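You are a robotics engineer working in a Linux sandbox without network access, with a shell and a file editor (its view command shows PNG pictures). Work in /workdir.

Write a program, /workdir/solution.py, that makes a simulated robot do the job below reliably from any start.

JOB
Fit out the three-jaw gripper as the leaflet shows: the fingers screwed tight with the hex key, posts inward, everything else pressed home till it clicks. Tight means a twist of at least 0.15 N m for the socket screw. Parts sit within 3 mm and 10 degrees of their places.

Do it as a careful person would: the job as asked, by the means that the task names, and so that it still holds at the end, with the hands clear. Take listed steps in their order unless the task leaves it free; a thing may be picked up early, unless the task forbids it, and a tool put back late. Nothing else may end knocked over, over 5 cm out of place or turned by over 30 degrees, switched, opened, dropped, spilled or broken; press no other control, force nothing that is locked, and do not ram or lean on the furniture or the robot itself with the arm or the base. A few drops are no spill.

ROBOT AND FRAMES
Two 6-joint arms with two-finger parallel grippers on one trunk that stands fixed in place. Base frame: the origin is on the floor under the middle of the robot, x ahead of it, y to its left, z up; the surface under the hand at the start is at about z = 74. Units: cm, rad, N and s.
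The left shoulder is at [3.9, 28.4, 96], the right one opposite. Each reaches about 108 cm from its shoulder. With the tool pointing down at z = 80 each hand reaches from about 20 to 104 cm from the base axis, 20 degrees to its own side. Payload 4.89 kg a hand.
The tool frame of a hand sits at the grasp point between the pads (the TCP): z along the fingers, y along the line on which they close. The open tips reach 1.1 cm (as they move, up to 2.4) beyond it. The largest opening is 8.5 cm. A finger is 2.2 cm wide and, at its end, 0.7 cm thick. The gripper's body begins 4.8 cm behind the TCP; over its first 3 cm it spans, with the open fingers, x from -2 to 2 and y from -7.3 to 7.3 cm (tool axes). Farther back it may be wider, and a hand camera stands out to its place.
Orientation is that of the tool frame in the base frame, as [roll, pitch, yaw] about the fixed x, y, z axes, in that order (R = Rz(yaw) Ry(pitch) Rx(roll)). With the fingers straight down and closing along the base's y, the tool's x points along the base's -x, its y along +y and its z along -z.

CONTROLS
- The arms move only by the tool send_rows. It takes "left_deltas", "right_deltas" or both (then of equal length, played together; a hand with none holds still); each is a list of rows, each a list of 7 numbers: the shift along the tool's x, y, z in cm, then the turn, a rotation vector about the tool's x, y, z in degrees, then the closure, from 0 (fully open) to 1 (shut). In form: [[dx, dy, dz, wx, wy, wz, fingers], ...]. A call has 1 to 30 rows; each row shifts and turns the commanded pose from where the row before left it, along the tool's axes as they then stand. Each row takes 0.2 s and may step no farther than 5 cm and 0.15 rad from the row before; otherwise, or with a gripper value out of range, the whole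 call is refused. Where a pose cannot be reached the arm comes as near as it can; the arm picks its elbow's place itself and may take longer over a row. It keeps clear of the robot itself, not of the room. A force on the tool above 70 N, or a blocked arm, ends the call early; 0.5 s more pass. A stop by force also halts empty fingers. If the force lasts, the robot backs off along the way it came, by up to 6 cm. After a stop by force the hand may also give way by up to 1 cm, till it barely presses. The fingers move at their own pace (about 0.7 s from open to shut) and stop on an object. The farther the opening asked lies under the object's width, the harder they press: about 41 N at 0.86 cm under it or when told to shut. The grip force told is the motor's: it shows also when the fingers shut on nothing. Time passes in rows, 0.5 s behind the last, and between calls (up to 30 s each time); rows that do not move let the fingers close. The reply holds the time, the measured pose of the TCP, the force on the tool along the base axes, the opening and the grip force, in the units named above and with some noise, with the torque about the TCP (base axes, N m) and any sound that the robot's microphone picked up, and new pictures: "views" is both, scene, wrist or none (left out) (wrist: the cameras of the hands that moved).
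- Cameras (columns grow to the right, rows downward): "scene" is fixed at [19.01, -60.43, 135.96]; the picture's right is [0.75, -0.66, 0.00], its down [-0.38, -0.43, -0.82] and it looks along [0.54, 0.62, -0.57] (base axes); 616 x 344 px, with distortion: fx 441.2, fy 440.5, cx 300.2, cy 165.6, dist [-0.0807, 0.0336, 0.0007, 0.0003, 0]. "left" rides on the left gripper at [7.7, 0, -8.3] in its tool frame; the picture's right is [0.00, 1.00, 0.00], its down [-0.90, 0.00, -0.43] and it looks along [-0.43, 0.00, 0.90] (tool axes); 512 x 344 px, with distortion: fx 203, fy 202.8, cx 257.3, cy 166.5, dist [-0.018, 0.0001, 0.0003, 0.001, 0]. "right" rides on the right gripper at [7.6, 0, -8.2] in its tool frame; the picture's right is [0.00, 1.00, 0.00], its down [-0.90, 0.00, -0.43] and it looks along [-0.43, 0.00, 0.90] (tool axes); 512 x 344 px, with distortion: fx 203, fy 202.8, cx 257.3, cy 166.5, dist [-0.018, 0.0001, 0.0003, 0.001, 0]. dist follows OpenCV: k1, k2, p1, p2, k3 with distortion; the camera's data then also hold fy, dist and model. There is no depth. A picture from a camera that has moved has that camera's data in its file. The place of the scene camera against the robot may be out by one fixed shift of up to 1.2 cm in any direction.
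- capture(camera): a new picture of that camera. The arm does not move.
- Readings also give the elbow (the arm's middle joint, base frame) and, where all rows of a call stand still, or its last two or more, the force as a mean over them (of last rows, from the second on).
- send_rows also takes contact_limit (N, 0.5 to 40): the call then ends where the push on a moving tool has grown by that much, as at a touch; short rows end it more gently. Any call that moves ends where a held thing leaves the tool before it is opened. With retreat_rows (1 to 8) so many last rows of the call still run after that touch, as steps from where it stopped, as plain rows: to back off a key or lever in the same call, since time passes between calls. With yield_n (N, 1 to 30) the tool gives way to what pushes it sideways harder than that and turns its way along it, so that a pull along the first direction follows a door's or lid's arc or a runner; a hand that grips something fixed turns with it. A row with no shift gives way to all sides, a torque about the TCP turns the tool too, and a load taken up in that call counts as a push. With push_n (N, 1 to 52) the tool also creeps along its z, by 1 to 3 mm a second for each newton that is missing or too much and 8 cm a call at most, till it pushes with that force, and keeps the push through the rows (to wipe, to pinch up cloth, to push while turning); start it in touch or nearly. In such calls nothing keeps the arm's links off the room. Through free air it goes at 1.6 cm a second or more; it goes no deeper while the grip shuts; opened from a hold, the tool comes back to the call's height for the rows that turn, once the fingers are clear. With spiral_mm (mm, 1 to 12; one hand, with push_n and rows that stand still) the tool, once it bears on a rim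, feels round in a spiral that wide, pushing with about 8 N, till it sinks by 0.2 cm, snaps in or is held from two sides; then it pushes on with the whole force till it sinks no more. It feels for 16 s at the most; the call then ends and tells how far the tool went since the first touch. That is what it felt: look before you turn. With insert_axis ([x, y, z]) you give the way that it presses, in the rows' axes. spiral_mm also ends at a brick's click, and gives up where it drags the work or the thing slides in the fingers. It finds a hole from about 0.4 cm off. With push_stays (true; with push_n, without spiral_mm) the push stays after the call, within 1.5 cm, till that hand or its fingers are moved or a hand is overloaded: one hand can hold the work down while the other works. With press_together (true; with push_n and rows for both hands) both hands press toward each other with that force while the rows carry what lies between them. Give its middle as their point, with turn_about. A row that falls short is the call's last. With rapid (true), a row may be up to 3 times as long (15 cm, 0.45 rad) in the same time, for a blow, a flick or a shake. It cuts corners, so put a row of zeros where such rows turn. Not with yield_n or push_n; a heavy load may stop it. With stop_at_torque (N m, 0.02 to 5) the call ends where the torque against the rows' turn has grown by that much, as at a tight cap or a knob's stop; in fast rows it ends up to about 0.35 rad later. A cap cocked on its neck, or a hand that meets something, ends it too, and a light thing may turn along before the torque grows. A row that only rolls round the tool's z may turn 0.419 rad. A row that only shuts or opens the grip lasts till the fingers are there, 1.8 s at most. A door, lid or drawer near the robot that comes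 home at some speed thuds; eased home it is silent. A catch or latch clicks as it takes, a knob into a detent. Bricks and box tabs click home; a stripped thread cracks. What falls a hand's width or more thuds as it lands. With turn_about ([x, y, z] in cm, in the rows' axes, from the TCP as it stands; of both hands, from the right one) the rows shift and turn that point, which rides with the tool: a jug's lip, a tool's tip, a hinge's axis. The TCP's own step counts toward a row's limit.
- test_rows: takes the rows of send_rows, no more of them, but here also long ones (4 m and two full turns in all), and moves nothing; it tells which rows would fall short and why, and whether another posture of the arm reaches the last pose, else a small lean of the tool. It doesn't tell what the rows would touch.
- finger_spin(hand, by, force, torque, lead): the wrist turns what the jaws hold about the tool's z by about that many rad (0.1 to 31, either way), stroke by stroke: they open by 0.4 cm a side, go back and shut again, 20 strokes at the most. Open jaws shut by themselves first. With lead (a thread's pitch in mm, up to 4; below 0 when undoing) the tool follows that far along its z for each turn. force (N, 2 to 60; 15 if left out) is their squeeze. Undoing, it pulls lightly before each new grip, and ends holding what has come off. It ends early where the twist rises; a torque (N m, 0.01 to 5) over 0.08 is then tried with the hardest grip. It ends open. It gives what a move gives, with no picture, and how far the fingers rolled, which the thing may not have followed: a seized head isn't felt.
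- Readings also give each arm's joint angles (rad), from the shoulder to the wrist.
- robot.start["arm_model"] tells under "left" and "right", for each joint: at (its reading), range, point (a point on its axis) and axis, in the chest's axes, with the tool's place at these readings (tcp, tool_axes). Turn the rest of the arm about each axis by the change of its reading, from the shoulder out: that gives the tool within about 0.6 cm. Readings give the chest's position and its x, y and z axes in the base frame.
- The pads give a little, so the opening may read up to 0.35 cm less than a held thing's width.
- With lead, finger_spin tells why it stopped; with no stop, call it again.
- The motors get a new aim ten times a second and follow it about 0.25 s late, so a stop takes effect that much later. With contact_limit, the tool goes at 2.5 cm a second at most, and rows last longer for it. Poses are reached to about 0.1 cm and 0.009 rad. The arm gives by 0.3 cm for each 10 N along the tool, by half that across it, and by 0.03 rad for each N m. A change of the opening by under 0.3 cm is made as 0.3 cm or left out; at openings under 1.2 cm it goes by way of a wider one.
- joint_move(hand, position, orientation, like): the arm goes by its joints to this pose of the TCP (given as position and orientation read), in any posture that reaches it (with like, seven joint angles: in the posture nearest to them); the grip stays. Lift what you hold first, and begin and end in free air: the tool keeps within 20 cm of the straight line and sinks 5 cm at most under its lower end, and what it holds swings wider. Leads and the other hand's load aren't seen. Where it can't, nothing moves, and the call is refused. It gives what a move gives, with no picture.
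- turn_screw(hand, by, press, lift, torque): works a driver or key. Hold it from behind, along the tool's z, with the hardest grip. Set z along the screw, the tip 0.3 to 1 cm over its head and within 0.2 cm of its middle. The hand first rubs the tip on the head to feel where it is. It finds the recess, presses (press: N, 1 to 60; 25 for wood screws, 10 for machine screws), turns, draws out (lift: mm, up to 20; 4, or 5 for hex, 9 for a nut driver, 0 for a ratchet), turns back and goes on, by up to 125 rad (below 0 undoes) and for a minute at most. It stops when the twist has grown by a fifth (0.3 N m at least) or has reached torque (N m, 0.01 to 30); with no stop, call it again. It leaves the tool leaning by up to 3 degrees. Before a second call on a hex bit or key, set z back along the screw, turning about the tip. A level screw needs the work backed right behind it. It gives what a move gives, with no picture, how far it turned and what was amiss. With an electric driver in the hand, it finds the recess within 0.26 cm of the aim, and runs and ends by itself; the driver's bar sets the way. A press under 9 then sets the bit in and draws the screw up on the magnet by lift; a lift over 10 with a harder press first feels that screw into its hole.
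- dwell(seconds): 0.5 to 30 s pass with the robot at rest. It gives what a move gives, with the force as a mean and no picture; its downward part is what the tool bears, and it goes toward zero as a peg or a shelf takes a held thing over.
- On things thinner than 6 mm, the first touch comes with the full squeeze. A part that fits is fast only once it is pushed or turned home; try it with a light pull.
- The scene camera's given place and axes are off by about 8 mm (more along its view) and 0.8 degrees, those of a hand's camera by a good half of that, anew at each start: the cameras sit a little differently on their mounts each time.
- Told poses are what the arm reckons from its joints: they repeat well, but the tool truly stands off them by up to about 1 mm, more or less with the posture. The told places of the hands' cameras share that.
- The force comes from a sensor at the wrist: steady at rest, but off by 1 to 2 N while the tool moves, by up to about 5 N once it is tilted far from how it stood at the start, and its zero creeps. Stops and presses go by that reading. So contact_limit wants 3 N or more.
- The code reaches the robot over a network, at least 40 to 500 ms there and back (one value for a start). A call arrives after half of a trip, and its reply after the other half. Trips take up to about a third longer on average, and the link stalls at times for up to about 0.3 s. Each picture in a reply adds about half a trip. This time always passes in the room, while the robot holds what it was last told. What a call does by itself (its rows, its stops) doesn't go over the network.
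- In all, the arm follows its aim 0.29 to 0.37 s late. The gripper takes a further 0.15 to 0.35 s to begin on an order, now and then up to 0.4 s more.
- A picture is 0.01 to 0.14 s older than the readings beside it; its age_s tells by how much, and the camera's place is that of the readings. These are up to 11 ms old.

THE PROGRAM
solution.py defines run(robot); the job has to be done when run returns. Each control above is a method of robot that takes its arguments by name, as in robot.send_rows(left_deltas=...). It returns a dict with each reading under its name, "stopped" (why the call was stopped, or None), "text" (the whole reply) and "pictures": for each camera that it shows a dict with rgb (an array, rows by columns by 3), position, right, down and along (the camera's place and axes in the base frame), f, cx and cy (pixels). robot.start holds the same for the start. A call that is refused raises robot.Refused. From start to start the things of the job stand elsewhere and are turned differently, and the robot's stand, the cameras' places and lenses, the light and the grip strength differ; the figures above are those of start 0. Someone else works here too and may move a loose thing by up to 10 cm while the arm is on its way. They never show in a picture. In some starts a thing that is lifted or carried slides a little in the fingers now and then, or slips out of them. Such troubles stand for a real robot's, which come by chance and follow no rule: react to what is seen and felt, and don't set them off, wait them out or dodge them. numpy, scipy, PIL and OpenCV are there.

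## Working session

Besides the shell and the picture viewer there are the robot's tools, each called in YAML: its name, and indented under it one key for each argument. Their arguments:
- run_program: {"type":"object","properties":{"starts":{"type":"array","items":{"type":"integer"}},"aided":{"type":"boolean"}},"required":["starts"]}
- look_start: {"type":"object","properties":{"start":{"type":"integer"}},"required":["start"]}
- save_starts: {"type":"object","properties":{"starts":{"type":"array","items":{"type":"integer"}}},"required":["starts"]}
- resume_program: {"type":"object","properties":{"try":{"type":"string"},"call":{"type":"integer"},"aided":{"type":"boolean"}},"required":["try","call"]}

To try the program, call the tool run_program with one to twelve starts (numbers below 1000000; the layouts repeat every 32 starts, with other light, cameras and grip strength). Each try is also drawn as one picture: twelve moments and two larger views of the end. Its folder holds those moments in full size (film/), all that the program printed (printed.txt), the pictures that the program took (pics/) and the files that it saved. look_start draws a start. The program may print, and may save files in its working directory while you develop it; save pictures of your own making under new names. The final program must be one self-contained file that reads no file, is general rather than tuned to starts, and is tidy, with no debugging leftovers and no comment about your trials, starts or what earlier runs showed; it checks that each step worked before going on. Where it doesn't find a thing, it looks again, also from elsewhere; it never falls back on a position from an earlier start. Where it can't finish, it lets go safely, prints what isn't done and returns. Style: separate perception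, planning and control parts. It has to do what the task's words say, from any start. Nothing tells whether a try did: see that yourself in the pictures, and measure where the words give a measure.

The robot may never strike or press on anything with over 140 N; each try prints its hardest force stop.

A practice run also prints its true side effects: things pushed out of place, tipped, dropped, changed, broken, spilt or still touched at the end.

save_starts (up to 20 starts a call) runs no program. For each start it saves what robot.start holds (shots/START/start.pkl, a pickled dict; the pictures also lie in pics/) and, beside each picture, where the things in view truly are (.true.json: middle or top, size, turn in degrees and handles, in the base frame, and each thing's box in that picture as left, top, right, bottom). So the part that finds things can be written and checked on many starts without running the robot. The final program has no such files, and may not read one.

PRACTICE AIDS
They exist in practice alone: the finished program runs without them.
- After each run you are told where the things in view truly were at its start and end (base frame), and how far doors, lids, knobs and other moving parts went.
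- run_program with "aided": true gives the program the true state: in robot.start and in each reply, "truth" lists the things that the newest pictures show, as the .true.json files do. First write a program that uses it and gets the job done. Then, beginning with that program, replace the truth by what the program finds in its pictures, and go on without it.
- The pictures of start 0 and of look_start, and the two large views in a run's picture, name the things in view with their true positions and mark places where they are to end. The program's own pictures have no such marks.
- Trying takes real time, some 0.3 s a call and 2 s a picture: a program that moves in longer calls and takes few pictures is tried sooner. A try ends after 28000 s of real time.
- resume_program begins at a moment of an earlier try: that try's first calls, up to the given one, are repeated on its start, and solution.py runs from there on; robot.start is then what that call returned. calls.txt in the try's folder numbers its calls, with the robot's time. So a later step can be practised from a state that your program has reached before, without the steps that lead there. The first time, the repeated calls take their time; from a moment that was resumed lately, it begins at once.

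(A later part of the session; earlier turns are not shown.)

```bash
cd /workdir && ls && wc -l src/*.py dev_src/*.py && cat src/a_base.py src/c_plan.py
```

```text
allp.pkl
build.py
core.py
crop.py
det.pkl
dev.py
dev_src
dump.py
geo.py
hubs.pkl
leaf.pkl
lib0.py
lib1.py
lint.py
log.txt
mkstate.py
mos.py
o1.txt
o2.txt
pics
runs
shots
solution.py
src
start0
stats.py
t_cal.py
t_close.py
t_close2.py
t_col.py
t_det.py
t_fix.py
t_hard.py
t_key.py
t_keyreach.py
t_map.py
t_mkdet.py
t_ov.py
t_pin.py
t_pin2.py
t_pin3.py
t_plan.py
t_s.py
t_why.py
tri.py
up.py
v
  244 src/a_base.py
  542 src/b_see.py
  320 src/c_plan.py
  122 src/d_control.py
  341 src/e_job.py
   38 dev_src/x_collect.py
   28 dev_src/x_dev.py
   50 dev_src/x_job.py
   44 dev_src/x_key.py
   18 dev_src/x_reach.py
   30 dev_src/x_rec.py
    8 dev_src/x_state.py
 1785 total
"""Fits out the three-jaw gripper as its leaflet shows.

Lengths are in cm, angles in degrees, forces in N. The parts of this file:
geometry and models, perception, planning, control, and the job itself.
"""
import itertools
from dataclasses import dataclass, field
from functools import cache

import cv2
import numpy as np
from scipy import ndimage
from scipy.optimize import least_squares
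from scipy.spatial.transform import Rotation

# ======================================================================
# Geometry
# ======================================================================

X, Y, UP = np.eye(3)
DOWN = np.diag([-1.0, 1.0, -1.0])
SIDE = {"left": 1, "right": -1}
OTHER = {"left": "right", "right": "left"}


class Failed(Exception):
    """A step that did not work."""


def vec(*values):
    return np.array(values, float)


def norm(v):
    return np.linalg.norm(v, axis=-1)


def unit(v):
    return v / (norm(v)[..., None] + 1e-12)


def wrap(angle):
    return (angle + 180) % 360 - 180


def turn(axis, angle=1.0):
    return Rotation.from_rotvec(np.radians(angle) * np.asarray(axis, float)).as_matrix()


def turn_vector(R):
    return np.degrees(Rotation.from_matrix(R).as_rotvec())


def swing(a, b):
    """The turn vector that takes one direction to another by the shortest way."""
    return unit(np.cross(a, b)) * np.degrees(np.arccos(np.clip(a @ b, -1, 1)))


def heading(v):
    return float(np.degrees(np.arctan2(v[1], v[0])))


def towards(angle):
    return turn(UP, angle)[:, 0]


def tool(yaw=0.0, pitch=0.0, roll=0.0):
    """Fingers down, the camera looking along yaw; pitch swings the fingers that way."""
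    return turn(UP, yaw) @ turn(Y, -pitch) @ turn(X, roll) @ DOWN


class Pose:
    def __init__(self, p=(0, 0, 0), R=None):
        self.p = np.array(p, float)
        self.R = np.eye(3) if R is None else R

    def __matmul__(self, other):
        if isinstance(other, Pose):
            return Pose(self.R @ other.p + self.p, self.R @ other.R)
        return np.asarray(other, float) @ self.R.T + self.p

    def inverse(self):
        return Pose(-self.p @ self.R, self.R.T)

    def local(self, points):
        return (points - self.p) @ self.R

    def shifted(self, shift):
        return Pose(self.p + shift, self.R)

    def ahead(self, distance):
        return self.shifted(self.R[:, 2] * distance)

    def at_height(self, z):
        return Pose([*self.p[:2], z], self.R)


def is_near(a, b, distance, angle):
    return norm(a.p - b.p) < distance and norm(turn_vector(a.R.T @ b.R)) < angle


def ring(radius, z, count, centre=(0, 0)):
    a = np.arange(count) * 2 * np.pi / count
    return np.c_[centre[0] + radius * np.cos(a), centre[1] + radius * np.sin(a), np.full(count, z)]


class Solid:
    """A box, or a cylinder about its own z."""

    def __init__(self, pose, half, is_round=False):
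        self.pose, self.half, self.is_round = pose, np.array(half, float), is_round

    def placed(self, pose):
        return Solid(pose @ self.pose, self.half, self.is_round)

    def distance(self, points):
        q = np.abs(self.pose.local(points))
        if self.is_round:
            d = np.stack([np.hypot(q[..., 0], q[..., 1]), q[..., 2]], -1) - self.half[1:]
        else:
            d = q - self.half
        return norm(np.maximum(d, 0)) + np.minimum(d.max(-1), 0)

    def corners(self):
        if self.is_round:
            return self.pose @ (np.vstack([ring(1, -1, 24), ring(1, 1, 24)]) * self.half)
        return self.pose @ (np.array(list(itertools.product((-1, 1), repeat=3))) * self.half)

    def skin(self, spacing):
        """Points all over the surface."""
        ticks = [np.linspace(-1, 1, int(np.ceil(2 * h / spacing)) + 1) for h in self.half]
        q = np.stack(np.meshgrid(*ticks), -1).reshape(-1, 3)
        q = q[np.abs(q).max(1) == 1]
        if self.is_round:
            q[:, :2] = unit(q[:, :2]) * np.abs(q[:, :2]).max(1, keepdims=True)
        return self.pose @ (q * self.half)


def box(x0, x1, y0, y1, z0, z1):
    low, high = vec(x0, y0, z0), vec(x1, y1, z1)
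    return Solid(Pose((low + high) / 2), np.abs(high - low) / 2)


def rod(radius, z0, z1, x=0.0, y=0.0):
    return Solid(Pose([x, y, (z0 + z1) / 2]), [radius, radius, abs(z1 - z0) / 2], True)


def placed(solids, pose):
    return [s.placed(pose) for s in solids]


def clearance(solids, points):
    return np.min([s.distance(points) for s in solids], axis=0)


# ======================================================================
# Models: the fixture (origin on the table under its hub), the parts and the hand
# ======================================================================

TABLE = 74.0
JAWS = [Pose(R=turn(UP, angle)) for angle in (0, 120, 240)]
JAW_TOP, PORT_TOP, PLATE_TOP = 7.4, 4.0, 0.8
PIN_RADIUS, SCREW_RADIUS = 4.5, 6.1
OPEN_PORT, SHUT_PORT = vec(-7.93, 2.4, PORT_TOP), vec(-7.93, -2.4, PORT_TOP)

PLATE = box(-10.5, 7.2, -8, 8, 0, PLATE_TOP)
TRAYS = [box(-2.7, 5.7, 15.1, 27.9, 0, 1.6), box(-11.3, -7.7, 19.15, 28.35, 0, 1.3)]
BODY = rod(6.2, 0, 6.0)
PORT_BLOCK = box(-10.2, -6.2, -4.8, 4.8, 0, PORT_TOP)
JAW_BARS = [box(1.8, 7.2, -1.1, 1.1, 6.0, JAW_TOP).placed(jaw) for jaw in JAWS]
TOWER = [BODY, PORT_BLOCK, box(-6.3, -5, -2, 2, 0, 3.5), rod(1.4, 0, JAW_TOP), *JAW_BARS]
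NOOK = box(-6.2, -4.4, -4.6, 4.6, 0, 1.2)
BOLTS = [rod(0.6, 0, 1.2, x, y) for x in (-9.3, 6) for y in (-6.9, 6.9)]
FIXTURE = [PLATE, *TRAYS, *TOWER]

TRAY_HOLES = [rod(0.7, 1.5, 1.6, 1.5 + x, 21.5 + y) for x in (-2.2, 2.2) for y in (-4.2, 0, 4.2)] + [
    rod(0.7, 1.2, 1.3, -9.5, 23.75 + y) for y in (-2.76, 2.76)]


@dataclass(eq=False)
class Kind:
    """A part's shape about its middle, with z up as it is mounted."""
    name: str
    pieces: list            # (solid, material); upright steel mirrors the table and has no material
    lies: bool              # whether it comes lying on its side

    @property
    def solids(self):
        return [solid for solid, _ in self.pieces if solid.half[2] > 0]

    @property
    def half_length(self):
        return max(s.pose.p[2] + s.half[2] for s in self.solids)

    def radius(self, z):
        return np.max([s.half[0] * (np.abs(z - s.pose.p[2]) <= s.half[2] + 1e-6) for s in self.solids], axis=0)


def coupling(colour):
    return Kind(colour + " coupling", [(rod(0.5, -1.8, -0.6), "steel"), (rod(0.8, -0.6, 0.2), "steel"),
                                       (rod(0.8, 0.2, 1.8), colour)], True)


POST, SCREW_HOLE, BAR_TOP = -1.7, 1.6, -1.15
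BLUE, RED = coupling("blue"), coupling("red")
PUSHER = Kind("pusher", [(rod(0.8, -1.7, -0.5), "amber"), (rod(1.2, -0.5, 1.7), "amber")], True)
PIN = Kind("pin", [(rod(0.5, -1.35, 1.35), "steel")], True)
SCREW = Kind("screw", [(rod(0.39, -1.45, 0.65), "black"), (rod(0.65, 0.65, 1.45), "black")], True)
PAD = Kind("pad", [(rod(0.9, -0.95, 0.95), "amber")], False)
FINGER = Kind("finger", [(box(-2.6, 2.6, -1, 1, -2.3, BAR_TOP), None),
                         (box(-2.6, 2.6, -1, 1, BAR_TOP, BAR_TOP), "steel"),
                         (rod(0.5, BAR_TOP, BAR_TOP), "black"), (rod(0.42, BAR_TOP, BAR_TOP, SCREW_HOLE), "black"),
                         (rod(0.8, BAR_TOP, 1.1, POST), None), (rod(0.75, 1.1, 1.1, POST), "steel"),
                         (rod(0.5, 1.1, 2.3, POST), None), (rod(0.45, 2.3, 2.3, POST), "steel")], False)
KEY = Kind("key", [(box(-3.15, 3.15, -0.95, 0.95, 3.4, 5), "yellow")], False)
KEY_SHAFT, KEY_HOLDER = rod(0.35, -5, 3.4), box(-2.8, 2.8, -2.8, 2.8, -5.5, -1)

# Where the parts' middles come to be; a screw's place is where it rests before it is turned.
PLACES = {BLUE: [Pose(OPEN_PORT + 0.6 * UP)], RED: [Pose(SHUT_PORT + 0.6 * UP)], PUSHER: [Pose(7.9 * UP)],
          PIN: [jaw @ Pose([PIN_RADIUS, 0, 7.3]) for jaw in JAWS],
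          FINGER: [jaw @ Pose([PIN_RADIUS, 0, 9.7]) for jaw in JAWS],
          SCREW: [jaw @ Pose([SCREW_RADIUS, 0, 8.7]) for jaw in JAWS],
          PAD: [jaw @ Pose([PIN_RADIUS + POST, 0, 11.6]) for jaw in JAWS]}

FULL_GAP = 8.5
CAMERA_MOUNT = Pose([7.65, 0, -8.25], turn(Y, -25.45) @ turn(UP, 90))


def tip_reach(gap):
    """How far the fingertips stand beyond the TCP."""
    return float(np.interp(gap, [0, 2, 3.4, 6, FULL_GAP], [2.4, 2.4, 2.32, 1.88, 1.1]))


def hand_solids(gap):
    """Four finger pieces, then the linkages, the body and the camera, in the tool frame."""
    tip, face = tip_reach(gap), gap / 2
    fingers, links = [], []
    for s in (1, -1):
        fingers += [box(-1.1, 1.1, s * face, s * (face + 0.75), tip - 3.8, tip),
                    box(-1.1, 1.1, s * (face + 0.6), s * (face + 1.5), tip - 4, tip - 0.7)]
        links += [box(-1.8, 1.8, s * (face + 0.3), s * (face + 3.3), tip - 6.3, tip - 3.8),
                  box(-2, 2, s * 1.5, s * (6.5 + gap / 10), -10, -4.2)]
    return [*fingers, *links, box(-2, 2, -4, 4, -8, -4.8), rod(4.3, -18, -7.8),
            box(4, 11, -2.6, 2.6, -14.5, -7)]


# ======================================================================
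# Planning
# ======================================================================

TRAVEL = 94.0           # the height at which a hand passes over everything
KEY_TRAVEL = 99.0       # the same with the key in it
PARK = {"left": Pose([50, 35, 102], tool()), "right": Pose([48, -46, 102], tool())}


def first(choices):
    return next(filter(None, choices), None)


def free_yaw(hand, position):
    """The tool's yaw at which the wrist is in the middle of its roll."""
    reach = position[:2] - vec(6, 42 * SIDE[hand])
    return heading(reach) + SIDE[hand] * np.degrees(np.arcsin(13.6 / max(norm(reach), 20)))


def lean_and_yaw(hand, pose):
    """A pose's orientation as a lean from the vertical and a yaw within the wrist's roll."""
    lean, middle = swing(-UP, pose.R[:, 2]), free_yaw(hand, pose.p)
    return lean, middle + wrap(heading(-turn(-lean) @ pose.R[:, 0]) - middle)


def poses_between(hand, start, end, step):
    """Poses a row apart; the yaw goes the way round that the wrist can follow."""
    a, b = (np.r_[pose.p, *lean_and_yaw(hand, pose)] for pose in (start, end))
    d = b - a
    only_rolls = norm(d[:3]) < 0.1 and norm(d[3:6]) < 0.3
    turning = norm(d[3:6]) + abs(d[6])
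    count = max(1, int(np.ceil(max(norm(d[:3]) / step, turning / (22 if only_rolls else 8.4)) - 1e-6)))
    states = [a + d * (i + 1) / count for i in range(count)]
    return [Pose(s[:3], turn(s[3:6]) @ tool(s[6])) for s in states]


def rows_along(hand, path, step):
    rows, last = [], path[0]
    for start, end in zip(path, path[1:]):
        for pose in poses_between(hand, start, end, step):
            change = last.inverse() @ pose
            row = np.r_[change.p, turn_vector(change.R)]
            if abs(row[5]) > 8.5:
                row[:5] = 0
            rows.append(row)
            last = last @ Pose(row[:3], turn(row[3:]))
    return rows


class Arm:
    """One arm's kinematics; angles count from those at which the robot describes it."""

    def __init__(self, model, chest):
        used = [i for i, axis in enumerate(model["axis"]) if any(axis)]
        self.points = chest @ np.array(model["point"])[used]
        self.axes = np.array(model["axis"])[used] @ chest.R.T
        self.limits = np.degrees(np.array(model["range"]) - np.array(model["at"])[:, None])[used]
        self.tool = chest @ Pose(model["tcp"], np.array(model["tool_axes"]).T)

    def forward(self, angles):
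        frame, points, axes = Pose(), [], []
        for point, axis, R in zip(self.points, self.axes, turn(self.axes * angles[:, None])):
            points.append(frame @ point)
            axes.append(frame.R @ axis)
            frame = frame @ Pose(point - R @ point, R)
        return frame @ self.tool, np.array(points), np.array(axes)

    def spine(self, goal):
        """Points along the arm from the elbow to the hand with the tool at a pose; None if that is out of reach."""
        angles = np.zeros(6)
        for _ in range(30):
            pose, points, axes = self.forward(angles)
            z = pose.R[:, 2]
            error = np.r_[goal.p - pose.p, 30 * np.cross(z, goal.R[:, 2])]
            if norm(error) < 0.05:
                break
            jacobian = np.c_[np.cross(axes, pose.p - points), 30 * (axes - np.outer(axes @ z, z))].T
            step = np.degrees(np.linalg.solve(jacobian.T @ jacobian + 4 * np.eye(6), jacobian.T @ error))
            angles = np.clip(angles + step / max(1, np.abs(step).max() / 25), *(self.limits + vec(10, -10)).T)
        else:
            return None
        if norm((points[3] - points[0])[:2]) < 15.5 or min(points[5, 0], goal.p[0]) < 23:
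            return None
        middle = self.limits[5].mean()
        if abs(wrap(turn_vector(goal.R @ pose.R.T) @ axes[5] - middle)) > self.limits[5, 1] - middle - 15:
            return None
        return np.vstack([np.linspace(a, b, 6) for a, b in zip(points[2:], points[3:])])


@cache
def hand_points(gap):
    """Points on the fingers and points on the rest of the hand."""
    solids = hand_solids(gap)
    return np.vstack([s.skin(0.5) for s in solids[:4]]), np.vstack([s.skin(1.2) for s in solids[4:]])


@dataclass
class Grip:
    hand: str
    part: Part
    pose: Pose
    width: float
    opening: float
    ready: bool             # whether the part can go on to its place from this grip, or has to be laid down first

    @property
    def held(self):
        """The part's pose in the tool frame."""
        return self.pose.inverse() @ self.part.pose

    @property
    def hover(self):
        return self.pose.ahead(-8)


def stands_out(kind):
    """How much of a lying part's head is left free for the second hand."""
    return {PIN: 1.3, SCREW: 1.45}.get(kind, 1.7)


def held_by_head(kind):
    """A lying part's pose in the hand that has taken it over."""
    depth = {PIN: 1.0, SCREW: 0.95}.get(kind, 1.4)
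    return Pose([0, 0, tip_reach(2) - depth + kind.half_length], DOWN)


def width_across(kind, z):
    """A part's width under fingers that close across its axis at z."""
    return 2 * float(kind.radius(z + np.linspace(-0.9, 0.9, 7)).max())


def ways_to_hold(part, ready):
    """Each as: the point between the pads, the closing direction, the width, how far the tips may pass, a cost."""
    kind, centre, (along, across, axis) = part.kind, part.pose.p, part.pose.R.T
    if kind is KEY:
        return [(centre + 4.2 * axis, across, 1.9, 1.3, 0)]
    if kind is PAD:
        return [(centre + 0.2 * axis, towards(yaw), 1.8, 0.75, 0) for yaw in range(0, 180, 20)]
    if kind is FINGER:
        bar = centre - 1.6 * axis
        return [(bar + x * along, across, 2.0, 0.5, abs(x)) for x in (0, 0.8)] + [(bar, along, 5.2, 0.5, 4)]
    across = unit(np.cross(UP, axis))
    deepest = float(kind.radius(kind.half_length)) - 0.12
    if ready:
        z = kind.half_length - stands_out(kind) - 1.1
        return [(centre + z * axis, across, width_across(kind, z), min(deepest, 0.4) if kind is SCREW else deepest, 0)]
    return [(centre + z * axis, turn(UP, skew) @ across, width_across(kind, z), deepest, 2 * abs(z) + abs(skew) / 12)
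            for z in (0, 0.8, -0.8) for skew in (0, 20, -20, 40, -40)] + [
        (centre, turn(UP, skew) @ axis, 2 * kind.half_length, deepest, 2 + abs(skew) / 8) for skew in (0, 12, -12)]


def stances(hand, part, ready):
    """Every way worth trying for the fingers to stand round a part, the cheapest first.

    Each as: a cost, the pose of the point midway between the fingertips, the width, how far the tips may pass."""
    lies = part.kind.lies
    rolls = (0,) if ready and not lies else (0, 8, -8, 16, -16) + (() if ready else (26, -26))
    pitches, sides = ((0,), (0,)) if ready else ((0, 12, -12, 24, -24, 36, -36, 48, -48), (0, 0.7, -0.7))
    leans = [(abs(roll) / 8 + abs(pitch) / 15, turn(X, roll) @ turn(Y, pitch)) for roll in rolls for pitch in pitches]
    found = []
    for (point, way, width, deepest, cost), sign in itertools.product(ways_to_hold(part, ready), (1, -1)):
        y = sign * way
        square = part.axis if ready and lies and part.kind is not SCREW else y
        z = unit(square * square[2] - UP)
        level = np.c_[np.cross(y, z), y, z]
        cost += abs(wrap(heading(-level[:, 0]) - free_yaw(hand, point))) / 200
        for (dearer, lean), x in itertools.product(leans, sides):
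            found.append((cost + dearer + abs(x), Pose(point, level @ lean) @ Pose(-x * X), width, deepest))
    return sorted(found, key=lambda stance: stance[0])


class Planner:
    """Chooses grips, places and poses that the arms reach with room to spare."""

    def __init__(self, bench, start):
        chest = Pose(start["chest position"], np.array(start["chest axes"]).T)
        self.bench = bench
        self.arms = {hand: Arm(start["arm_model"][hand], chest) for hand in SIDE}
        self.parked = {hand: np.vstack([self.arms[hand].spine(PARK[hand]), PARK[hand].p]) for hand in SIDE}

    def reaches(self, hand, *poses):
        for pose in poses:
            spine = self.arms[hand].spine(pose)
            if spine is None or clearance(self.bench.room(), spine).min() < 7:
                return False
            if norm(spine[:, None] - self.parked[OTHER[hand]]).min() < 19:
                return False
        return True

    def nearby(self, point, but=None):
        """The obstacles that a hand at this point could meet, the nearest first."""
        solids = [(s.distance(point), s) for s in self.bench.obstacles(but)]
        return [s for distance, s in sorted(solids, key=lambda pair: pair[0]) if distance < 28]

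    @staticmethod
    def has_room(pose, gap, obstacles, margin):
        """Whether the hand stays clear, even if it is off to any side by the margin."""
        fingers, rest = hand_points(round(gap, 1))
        fingers, rest = ((pose @ fingers)[:, None] + ring(margin, 0, 4)), pose @ rest
        for solid in obstacles:
            distance = solid.distance(pose.p)
            if distance < 4 + gap / 2 and solid.distance(fingers).min() < 0.05:
                return False
            if distance < 20 and solid.distance(rest).min() < 0.4 + 1.5 * margin:
                return False
        return True

    def find_grip(self, hand, part, ready, accept=lambda grip: True):
        """The best grip on a part: upright, deep and wide open, as far as its surroundings allow."""
        if not 22 < norm(part.pose.p[:2] - self.arms[hand].points[0, :2]) < 95:
            return None
        obstacles = self.nearby(part.pose.p, part)
        body = np.vstack([s.skin(0.5) for s in placed(part.kind.solids, part.pose)])
        best, least = None, np.inf
        for cost, tips, width, deepest in stances(hand, part, ready):
            if cost >= least:
                break
            local = tips.local(body)
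            between = local[np.abs(local[:, 0]) < 1.15, 1]
            tips, span = tips @ Pose(Y * (between.max() + between.min()) / 2), np.ptp(between)
            grips = [(3 * less + (1.6 / spare) ** 2 - 1, spare / 5,
                      Grip(hand, part, tips.ahead(deepest - less * (deepest - 0.12) - tip_reach(width)),
                           width, min(span + spare, FULL_GAP), ready))
                     for less in (0, 0.3, 0.6, 1) for spare in (1.6, 1.0, 0.6)]
            _, margin, easiest = grips[-1]
            if not (self.has_room(easiest.pose, easiest.opening, obstacles, margin) and accept(easiest)
                    and self.reaches(hand, easiest.pose, easiest.hover.at_height(TRAVEL))):
                continue
            for dearer, margin, grip in sorted(grips, key=lambda choice: choice[0]):
                way_out = [grip.pose.ahead(-2), grip.pose.ahead(-5), grip.hover, grip.hover.shifted(4 * UP)]
                if (cost + dearer < least and self.has_room(grip.pose, width, obstacles, 0)
                        and all(self.has_room(pose, grip.opening, obstacles, margin) for pose in [grip.pose, *way_out])
                        and all(clearance(obstacles, body + pose.p - grip.pose.p).min() > 0 for pose in way_out)):
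                    best, least = grip, cost + dearer
        return best

    def mount_pose(self, hand, kind, held, place, gap):
        """The tool pose that puts a held part at its place on the fixture; round parts may turn as they like."""
        home = self.bench.fixtures[hand] @ place
        obstacles = self.nearby(home.p)
        poses = [home @ Pose(R=turn(UP, yaw)) @ held.inverse() for yaw in ([0] if kind is FINGER else range(0, 360, 15))]
        poses.sort(key=lambda pose: abs(lean_and_yaw(hand, pose)[1] - free_yaw(hand, pose.p)))
        if not self.reaches(hand, poses[0], poses[0].at_height(TRAVEL)):
            return None
        for margin, pose in itertools.product((0.6, 0.3, 0.1), poses[:16]):
            if self.has_room(pose, gap, obstacles, margin):
                return pose
        return None

    def ready_grip(self, hand, part, place):
        """A grip from which the part can go on to its place: in the same hand, or a lying part in the other."""
        kind = part.kind
        if not kind.lies:
            return self.find_grip(hand, part, True,
                                  lambda g: self.mount_pose(hand, kind, g.held, place, g.width + 1) is not None)
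        if self.mount_pose(OTHER[hand], kind, held_by_head(kind), place, 3) is None:
            return None
        return self.find_grip(hand, part, True)

    def any_grip(self, part):
        return first(self.find_grip(hand, part, False) for hand in self.hands_for(part))

    @staticmethod
    def hands_for(part):
        return sorted(SIDE, key=lambda hand: -SIDE[hand] * part.pose.p[1])

    def lay_down_pose(self, hand, kind, held, gap):
        """A tool pose that puts a held part on open table, where both hands can get at it."""
        bench, axis = self.bench, held.R[:, 2]
        if not kind.lies:
            down = -axis
        else:
            down = unit(UP - X) if abs(axis[2]) > 0.8 else unit(UP - axis[2] * axis)
        lean = turn(swing(down, UP))
        spots = bench.frame @ grid(np.arange(bench.front + 7, 8, 1.5), np.arange(-30, 30.1, 1.5))
        spots = spots[spots[:, 0] > 32]
        others = bench.obstacles()[1:]
        merit = np.minimum(clearance(others, spots + UP), 7) - 0.08 * np.abs(spots[:, 1] - 6 * SIDE[hand])
        for spot, yaw in itertools.product(spots[np.argsort(-merit)[:40]], (0, 45, -45, 90, -90)):
            turned = Pose(R=tool(free_yaw(hand, spot) + yaw) @ lean)
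            part = turned @ held
            lowest = min(s.corners()[:, 2].min() for s in placed(kind.solids, part))
            pose = turned.shifted(spot - vec(*part.p[:2], lowest))
            if self.has_room(pose.shifted(0.5 * UP), gap, self.nearby(spot), 0.6) and self.reaches(hand, pose):
                return pose
        raise Failed(f"there is no room to lay the {kind.name} down")

    def meeting(self, giver, kind, held):
        """The poses of both hands, leaning toward each other, at which one takes the part's head from the other."""
        taker = OTHER[giver]
        head = vec(max(36, self.bench.frame.p[0] - 16), 0, 91)
        taking = Pose(head, turn(X, -45 * SIDE[taker]) @ tool())
        taking = taking.shifted(-taking.R @ (held_by_head(kind) @ (UP * kind.half_length)))
        R = min((turn(X, -45 * SIDE[giver]) @ tool(yaw) for yaw in (90, -90)),
                key=lambda R: R @ held.R[:, 2] @ taking.R[:, 2])
        R = turn(swing(R @ held.R[:, 2], -taking.R[:, 2])) @ R
        return Pose(head - R @ (held @ (UP * kind.half_length)), R), taking

    def turns_screw(self, hand, place):
        """Whether a hand can work the key over a screw."""
        above = Pose(self.bench.frame @ place.p, tool(free_yaw(hand, self.bench.frame @ place.p)))
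        return self.reaches(hand, above.at_height(KEY_TRAVEL), above.at_height(KEY_TRAVEL - 6))

    def key_grip(self, key, place):
        """A grip on the key by a hand that can turn this screw, and as many of the others as may be."""
        hands = sorted(self.hands_for(key), key=lambda hand: -sum(self.turns_screw(hand, p) for p in PLACES[SCREW]))
        return first(self.find_grip(hand, key, True) for hand in hands if self.turns_screw(hand, place))

    def stays_in_reach(self, part):
        """Whether a part could still be taken when all that comes before it is mounted."""
        bench, kinds = self.bench, list(PLACES)
        mounted, parts = bench.mounted, bench.parts
        bench.mounted = [Part(kind, bench.frame @ place) for kind in kinds[:kinds.index(part.kind) + 1]
                         for place in PLACES[kind]]
        bench.parts = []
        grips = [self.find_grip(hand, part, True) for hand in SIDE]
        bench.mounted, bench.parts = mounted, parts
        return any(grips)
```

```bash
cd /workdir && cat src/d_control.py
```

```text
# ======================================================================
# Control
# ======================================================================

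class Hands:
    """Moves the two hands along paths of poses and keeps track of what they were told."""

    def __init__(self, robot):
        self.robot, self.reply, self.clicks = robot, robot.start, 0
        self.aim = {hand: self.pose(hand) for hand in SIDE}
        self.opening = {hand: 0.0 if self.squeeze(hand) > 10 else self.gap(hand) for hand in SIDE}
        self.mount = {hand: Pose(CAMERA_MOUNT.p, CAMERA_MOUNT.R) for hand in SIDE}

    def pose(self, hand):
        R = Rotation.from_euler("xyz", self.reply[hand + "_orientation"]).as_matrix()
        return Pose(self.reply[hand + "_position"], R)

    def gap(self, hand):
        return float(np.clip(self.reply[hand + "_finger_gap"], 0, FULL_GAP))

    def squeeze(self, hand):
        return self.reply[hand + "_gripper_force"]

    def force(self, hand):
        return vec(*self.reply[hand + "_wrist_force"])

    def twist(self, hand):
        return self.reply[hand + "_torque"][2]

    def send(self, rows, views="none", **options):
        """Plays six-number rows at the present openings; tells why they were stopped, if so."""
        count = max(map(len, rows.values()))
        deltas = {}
        for hand, own in rows.items():
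            closure = float(np.clip(1 - self.opening[hand] / FULL_GAP, 0, 1))
            own = list(own) + [np.zeros(6)] * (count - len(own))
            deltas[hand + "_deltas"] = [[*map(float, row), closure] for row in own]
        for first in range(0, count, 30):
            piece = {name: own[first:first + 30] for name, own in deltas.items()}
            self.reply = self.robot.send_rows(**piece, **options, views=views if first + 30 >= count else "none")
            self.clicks += "snap" in str(self.reply.get("heard"))
            if self.reply["stopped"]:
                break
        return self.reply["stopped"]

    def move(self, paths, step=4.5, **options):
        rows = {hand: rows_along(hand, [self.aim[hand], *path], step) for hand, path in paths.items()}
        stopped = self.send(rows, **options)
        for hand, path in paths.items():
            self.aim[hand] = self.reckon_aim(hand, path[-1], bool(stopped) or "push_n" in options)
        return stopped

    def reckon_aim(self, hand, goal, cut_short):
        """Where the commanded pose now lies: at the goal, unless the readings say otherwise."""
        now = self.pose(hand)
        error = now.p - goal.p
        p = goal.p + np.where(np.abs(error) > 0.12, error, 0.25 * error)
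        if cut_short:
            p[2] = now.p[2]
        return Pose(p, now.R if norm(turn_vector(now.R.T @ goal.R)) > 0.5 else goal.R)

    def go(self, paths, **options):
        """Moves through free air and makes sure that the hands arrive."""
        for _ in range(3):
            stopped = self.move(paths, **options)
            if stopped:
                raise Failed(f"a move was stopped ({stopped})")
            if all(is_near(self.pose(hand), path[-1], 0.25, 1.5) for hand, path in paths.items()):
                return
            paths = {hand: [path[-1]] * 3 for hand, path in paths.items()}
        raise Failed("an arm does not get where it should")

    def way_to(self, hand, goal, height=TRAVEL):
        """A path to a pose: straight if it is close by, else up, over and down."""
        now = self.aim[hand]
        if is_near(now.at_height(0), goal.at_height(0), 1.5, 12):
            return [goal]
        return [now.at_height(max(now.p[2], height)), goal.at_height(max(goal.p[2], height)), goal]

    def travel(self, hand, goal, height=TRAVEL):
        self.go({hand: self.way_to(hand, goal, height)})

    def touch(self, hand, goal, limit=4, step=0.2):
        """Moves toward a pose until something is felt; tells how far short it ended."""
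        self.move({hand: [goal]}, step, contact_limit=limit)
        return norm(self.pose(hand).p - goal.p) if self.reply["stopped"] else 0.0

    def push(self, hand, force, **options):
        """Pushes along the tool for a moment."""
        self.move({hand: [self.aim[hand]] * 4}, push_n=force, **options)

    def roll(self, hand, angle, pivot, pace=12, **options):
        """Rolls the tool clockwise, as seen from above, about a point that rides with it."""
        count = int(np.ceil(abs(angle) / pace))
        stopped = self.send({hand: [vec(0, 0, 0, 0, 0, angle / count)] * count}, turn_about=pivot.tolist(), **options)
        self.aim[hand] = self.pose(hand)
        return stopped

    def back_off(self, hand, distance):
        """Draws back along the tool from a contact; the commanded pose may lie deeper than the tool does."""
        self.move({hand: [self.aim[hand].ahead(-distance)]}, 1.5)

    def set_gap(self, hand, gap):
        self.opening[hand] = gap
        self.send({hand: [np.zeros(6)]})
        return self.gap(hand)

    def holds(self, hand):
        return self.opening[hand] == 0 and self.gap(hand) > 0.35

    def views(self):
        return [View(picture, hand, self.pose(hand), self.mount[hand], self.gap(hand))
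                for hand, picture in self.reply["pictures"].items() if hand in SIDE]

    def look(self, paths):
        """Moves, lets the hands come to rest, and gives what their cameras see."""
        stopped = self.move({hand: [*path, path[-1], path[-1]] for hand, path in paths.items()}, views="wrist")
        if stopped:
            raise Failed(f"a move was stopped ({stopped})")
        return [view for view in self.views() if view.hand in paths]
```

```bash
cd /workdir && cat src/e_job.py
```

```text
# ======================================================================
# The job
# ======================================================================

TIGHT = 0.27            # N m, with a margin over the twist that is asked for


class Job:
    """The leaflet's steps, each made of looking, planning, moving and checking."""

    def __init__(self, robot):
        self.robot, self.hands = robot, Hands(robot)
        self.bench = self.planner = self.key_grip = None
        self.held = {}      # hand: the kind of part in it, and that part's pose in the tool frame

    # ---- Looking

    def survey(self, hub, round_=0):
        """Both hands look over their halves of the table, from other places in each round."""
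        stations = [((-14, 34, 0, -10), (5, 34, 0, 0), (5, 14, 0, 0), (-14, 14, 0, -10)),
                    ((-6, 30, 70, 0), (10, 32, 40, 0), (8, 20, 60, 0), (-12, 20, 60, 0))][round_ % 2]
        views = []
        for hand in SIDE:
            self.hands.opening[hand] = FULL_GAP
        for x, y, yaw, pitch in stations:
            views += self.hands.look({hand: self.hands.way_to(hand, Pose(
                [max(hub[0] + x, 36), np.clip(hub[1] + side * y, -42, 40), 95], tool(side * yaw, pitch)))
                for hand, side in SIDE.items()})
        return views

    def circle(self, hand, hub, height):
        """One hand looks at the fixture from four sides."""
        self.make_way(hand)
        views = []
        for yaw in (90, 0, -90, -179):
            pose = Pose([*hub[:2], height], tool(yaw * SIDE[hand]))
            views += self.hands.look({hand: [pose] if views else self.hands.way_to(hand, pose)})
        return views

    def get_bearings(self):
        """Finds the fixture, fits both cameras to it, and finds the parts."""
        fixture, _ = find_fixture(self.hands.views())
        overview = self.survey(fixture.p)
        fixtures, views = {}, list(overview)
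        for hand in SIDE:
            close = self.circle(hand, fixture.p, 86.5)
            fixtures[hand], share = calibrate(close + [v for v in overview[4:] if v.hand == hand], fixture)
            if share < 0.6:
                raise Failed("the gripper's body was not made out")
            views += close
        self.bench = Bench(fixtures, overview)
        self.planner = Planner(self.bench, self.robot.start)
        if not self.take_stock(views):
            self.take_stock(views + self.survey(fixture.p, 1))

    def take_stock(self, views):
        """Finds the loose parts; tells whether all of them showed."""
        bench = self.bench
        wanted = {kind: len(places) - sum(p.kind is kind for p in bench.mounted) for kind, places in PLACES.items()}
        bench.parts = find_parts([Look(view, bench) for view in views], bench, {KEY: 1, **wanted})
        return len(bench.parts) > sum(wanted.values())

    def search(self):
        """Looks for all the loose parts anew, and from more places if some do not show."""
        hub = self.bench.frame.p
        views = self.survey(hub) + self.circle("left", hub, 90.5)
        if not self.take_stock(views):
            self.take_stock(views + self.survey(hub, 1))

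    def sight(self, part, hand, pose):
        """Looks at a part from a pose and corrects its place; tells whether it was where it was thought to be."""
        bench, kind = self.bench, part.kind
        self.make_way(hand)
        look = Look(self.hands.look({hand: self.hands.way_to(hand, pose)})[0], bench)
        for other in bench.parts:
            if other is not part:
                look.hide(other)
        earlier = part.looks if kind.lies and bench.near_fixture(part.pose.p, 1.5) else []
        found = fit_part(kind, part.pose.p, [look, *earlier], bench)
        if not found.plain:
            found = first(find_parts([look], bench, {kind: 1}))
        if found is None:
            bench.parts.remove(part)
            raise Failed(f"the {kind.name} is not where it was seen")
        for flip in (turn(X, 180),) if kind is PIN else (turn(UP, 180),) if kind is KEY else ():
            if np.trace(found.pose.R.T @ part.pose.R) < np.trace((found.pose.R @ flip).T @ part.pose.R):
                found.pose.R = found.pose.R @ flip
        same = is_near(found.pose, part.pose, 0.6, 360 if kind is PAD else 20)
        part.pose, part.quality, part.looks = found.pose, found.quality, found.looks
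        return same

    # ---- Handling

    def make_way(self, hand):
        other = OTHER[hand]
        if not is_near(self.hands.aim[other], PARK[other], 1, 5):
            self.hands.travel(other, PARK[other])

    def grasp(self, part, plan):
        """Takes a part with the grip that a plan gives, after a close look; None if the plan gives none."""
        for _ in range(3):
            grip = plan(part)
            if grip is None:
                return None
            self.hands.opening[grip.hand] = grip.opening
            if self.sight(part, grip.hand, grip.hover):
                break
        grip = plan(part)
        if grip is not None:
            self.close_on(grip)
        return grip

    def close_on(self, grip):
        """Goes down to a part, to the very table for a thin one, takes it and lifts it."""
        hands, hand, kind = self.hands, grip.hand, grip.part.kind
        self.make_way(hand)
        hands.opening[hand] = grip.opening
        hands.go({hand: hands.way_to(hand, grip.hover) + [grip.pose.ahead(-5)]})
        beyond = 0.25 if kind in (PIN, SCREW) else 0
        short = hands.touch(hand, grip.pose.ahead(beyond), 4, 0.35)
        if short > beyond + 0.3:
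            hands.go({hand: [grip.hover]})
            raise Failed(f"something is in the way of the {kind.name}")
        if short:
            hands.back_off(hand, 0.08)
        gap = hands.set_gap(hand, 0)
        if not (abs(gap - grip.width) < 0.45 if grip.ready else gap > 0.4):
            hands.set_gap(hand, grip.opening)
            hands.go({hand: [grip.hover]})
            raise Failed(f"the fingers did not close on the {kind.name}")
        self.bench.parts.remove(grip.part)
        self.held[hand] = kind, grip.held
        if kind is KEY:
            self.key_grip = grip
        hands.go({hand: [grip.pose.ahead(-1.5), grip.hover]}, step=2.5)
        self.check_hold(hand)

    def check_hold(self, hand):
        if not self.hands.holds(hand):
            raise Failed(f"the {self.held.pop(hand)[0].name} slipped from the fingers")

    def lay_down(self, hand):
        """Puts what a hand holds on open table."""
        hands, (kind, held) = self.hands, self.held[hand]
        gap = min(hands.gap(hand) + 1.2, FULL_GAP)
        pose = self.planner.lay_down_pose(hand, kind, held, gap)
        self.make_way(hand)
        hands.travel(hand, pose.shifted(2 * UP))
        hands.touch(hand, pose.shifted(-0.6 * UP), 4, 0.25)
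        self.check_hold(hand)
        lying = hands.pose(hand) @ held
        hands.move({hand: [hands.aim[hand].shifted(0.05 * UP)]})
        hands.set_gap(hand, gap)
        del self.held[hand]
        hands.go({hand: [hands.aim[hand].shifted(8 * UP)]})
        yaw = heading(lying.R[:, 2 if kind.lies else 0])
        self.bench.parts.append(Part(kind, resting(kind, self.bench, *lying.p[:2], yaw), 1.0))

    def relocate(self, part):
        grip = self.grasp(part, self.planner.any_grip)
        if grip is None:
            raise Failed(f"there is no room to grip the {part.kind.name}")
        self.lay_down(grip.hand)

    def hand_over(self, giver):
        """The other hand takes a lying part by its head, so that it points along the fingers."""
        hands, taker, (kind, held) = self.hands, OTHER[giver], self.held[giver]
        giving, taking = self.planner.meeting(giver, kind, held)
        width = 2 * kind.radius(kind.half_length)
        hands.opening[taker] = width + 1.8
        hands.go({giver: hands.way_to(giver, giving.ahead(-4)) + [giving]})
        self.check_hold(giver)
        hands.go({taker: [taking.ahead(-10), taking.ahead(-2.5)]})
        blocked = hands.touch(taker, taking, 5, 0.4) > 0.3
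        if blocked or abs(hands.set_gap(taker, 0) - width) > 0.35:
            hands.set_gap(taker, width + 1.8)
            hands.go({taker: [taking.ahead(-10)]})
            raise Failed(f"the {kind.name} could not be handed over")
        hands.set_gap(giver, hands.gap(giver) + 1.6)
        del self.held[giver]
        self.held[taker] = kind, held_by_head(kind)
        hands.go({giver: [giving.ahead(-4).shifted(taking.R[:, 2]), giving.ahead(-12), PARK[giver]]})
        self.check_hold(taker)
        return taker

    def fetch(self, kind, place):
        """Gets a part of this kind into a hand, ready to be mounted; tells which hand."""
        def plan(part):
            if kind is SCREW and self.bench.near_fixture(part.pose.p, 1):
                return None     # which end is the head does not show against the dark plate
            return first(self.planner.ready_grip(hand, part, place) for hand in self.planner.hands_for(part))

        for _ in range(4):
            parts = sorted((p for p in self.bench.parts if p.kind is kind), key=lambda p: -p.quality)
            if not parts:
                raise Failed(f"no {kind.name} is to be seen")
            part = first(filter(plan, parts))
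            if part is None:
                self.relocate(first(filter(self.planner.any_grip, parts)) or parts[0])
            elif grip := self.grasp(part, plan):
                return self.hand_over(grip.hand) if kind.lies else grip.hand
        raise Failed(f"no good grip on a {kind.name} was found")

    # ---- Mounting

    def insert(self, hand, place):
        """Sets the held part into its place, feeling for it if need be, and lets go; gives the tool's pose there."""
        hands, (kind, held) = self.hands, self.held[hand]
        gap = hands.gap(hand) + 1.2
        home = self.planner.mount_pose(hand, kind, held, place, gap)
        if home is None:
            raise Failed(f"there is no room to mount the {kind.name}")
        entry = 1.45 if kind is PIN else 1.25

        def height():
            return hands.pose(hand).p[2] - home.p[2]

        hands.travel(hand, home.shifted((entry + 1) * UP))
        self.check_hold(hand)
        hands.touch(hand, home.shifted(-0.3 * UP))
        if height() > 0.45:
            hands.push(hand, 8 if kind in (FINGER, SCREW) else 14, spiral_mm=4)
        if height() > entry - 0.35:
            hands.back_off(hand, 4)
            raise Failed(f"the {kind.name} did not go in")
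        hands.set_gap(hand, gap)
        del self.held[hand]
        hands.back_off(hand, 4)
        return home

    def press_home(self, hand, kind, place, R):
        """Presses on a part's top with the shut fingers; tells how far it then stands proud."""
        hands = self.hands
        top = self.bench.fixtures[hand] @ place @ vec(POST * (kind is FINGER), 0, kind.half_length + tip_reach(0))
        pose = Pose(top, R)
        hands.go({hand: [pose.at_height(max(hands.aim[hand].p[2], top[2] + 2)), pose.shifted(2 * UP)]})
        hands.set_gap(hand, 0)
        hands.touch(hand, pose.shifted(-0.7 * UP))
        for force in (6,) if kind in (FINGER, SCREW) else (20, 34, 44):
            clicks = hands.clicks
            if hands.pose(hand).p[2] > top[2] - 0.45:
                hands.push(hand, force)
            if hands.clicks > clicks:
                break
        proud = hands.pose(hand).p[2] - top[2]
        hands.back_off(hand, 4)
        return proud

    def pull_out(self, hand, kind, held, home):
        """Tries a part with a light pull; tells whether it came out, in which case the hand holds it."""
        hands, width = self.hands, 2 * kind.radius(kind.half_length - 0.2)
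        hands.set_gap(hand, width + 1.2)
        hands.go({hand: [home.shifted(2.5 * UP)]})
        hands.touch(hand, home)
        if hands.set_gap(hand, 0) < 0.4:
            raise Failed(f"the {kind.name} is not in its place")
        if hands.touch(hand, hands.aim[hand].shifted(2 * UP), 10, 0.15) and hands.holds(hand):
            hands.set_gap(hand, width + 1.2)
            hands.back_off(hand, 4)
            return False
        self.held[hand] = kind, held
        hands.back_off(hand, 3)
        self.check_hold(hand)
        return True

    def mount(self, kind, place):
        """Mounts one part. A pin clicks one way round only, so one that stays loose is turned over."""
        for _ in range(4):
            hand = self.fetch(kind, place)
            held, clicks = self.held[hand][1], self.hands.clicks
            home = self.insert(hand, place)
            proud = self.press_home(hand, kind, place, home.R)
            if proud < -0.45:
                raise Failed(f"the {kind.name} is not in its place")
            seated = abs(proud) < 0.3 if kind in (FINGER, SCREW) else self.hands.clicks > clicks
            if kind is PIN and proud < 0.25:
                held = held @ Pose(R=turn(X, 180))
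            if seated or not self.pull_out(hand, kind, held, home.shifted(max(proud, 0) * UP)):
                self.bench.mounted.append(Part(kind, self.bench.frame @ place))
                return
            self.lay_down(hand)
        raise Failed(f"the {kind.name} does not go home")

    # ---- Screwing

    def take_key(self, place):
        """Gets the key into a hand that can turn this screw; tells which hand."""
        if self.held and not self.planner.turns_screw(self.key_grip.hand, place):
            self.put_key_back()
        if not self.held:
            key = first(part for part in self.bench.parts if part.kind is KEY)
            if not (key and self.grasp(key, lambda part: self.planner.key_grip(part, place))):
                raise Failed("the key cannot be taken")
        return self.key_grip.hand

    def put_key_back(self):
        hands, grip = self.hands, self.key_grip
        hand = grip.hand
        hands.travel(hand, grip.pose.shifted(5.5 * UP), KEY_TRAVEL)
        self.check_hold(hand)
        if hands.touch(hand, grip.pose.shifted(-0.3 * UP), 4, 0.35) > 2:
            hands.push(hand, 8, spiral_mm=8)
            hands.touch(hand, hands.aim[hand].at_height(grip.pose.p[2] - 0.3), 5, 0.35)
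        if hands.pose(hand).p[2] > grip.pose.p[2] + 2:
            raise Failed("the key did not go into its holder")
        hands.set_gap(hand, grip.opening)
        del self.held[hand]
        self.bench.parts.append(grip.part)
        hands.back_off(hand, 8)

    def recover(self):
        """Draws the hands back and puts down what they hold."""
        hands = self.hands
        for hand in SIDE:
            if not is_near(hands.aim[hand], PARK[hand], 1, 5):
                hands.back_off(hand, 3)
        for hand, (kind, _) in list(self.held.items()):
            if hands.holds(hand):
                self.put_key_back() if kind is KEY else self.lay_down(hand)
        self.held.clear()

    def clear_round_fixture(self):
        """Moves the parts away that would be out of reach once the earlier ones are mounted."""
        bench = self.bench
        for part in [p for p in bench.parts if clearance(TOWER, bench.frame.local(p.pose.p)) < 5]:
            if not self.planner.stays_in_reach(part):
                self.attempt(self.relocate, part, tries=1)

    def attempt(self, step, *arguments, tries=5):
        """Does a step; after a failure it tidies up, looks everything over and tries again."""
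        for _ in range(tries):
            try:
                step(*arguments)
                return True
            except Failed as failure:
                print(f"Trouble: {failure}")
                self.recover()
                self.search()
        return False
```

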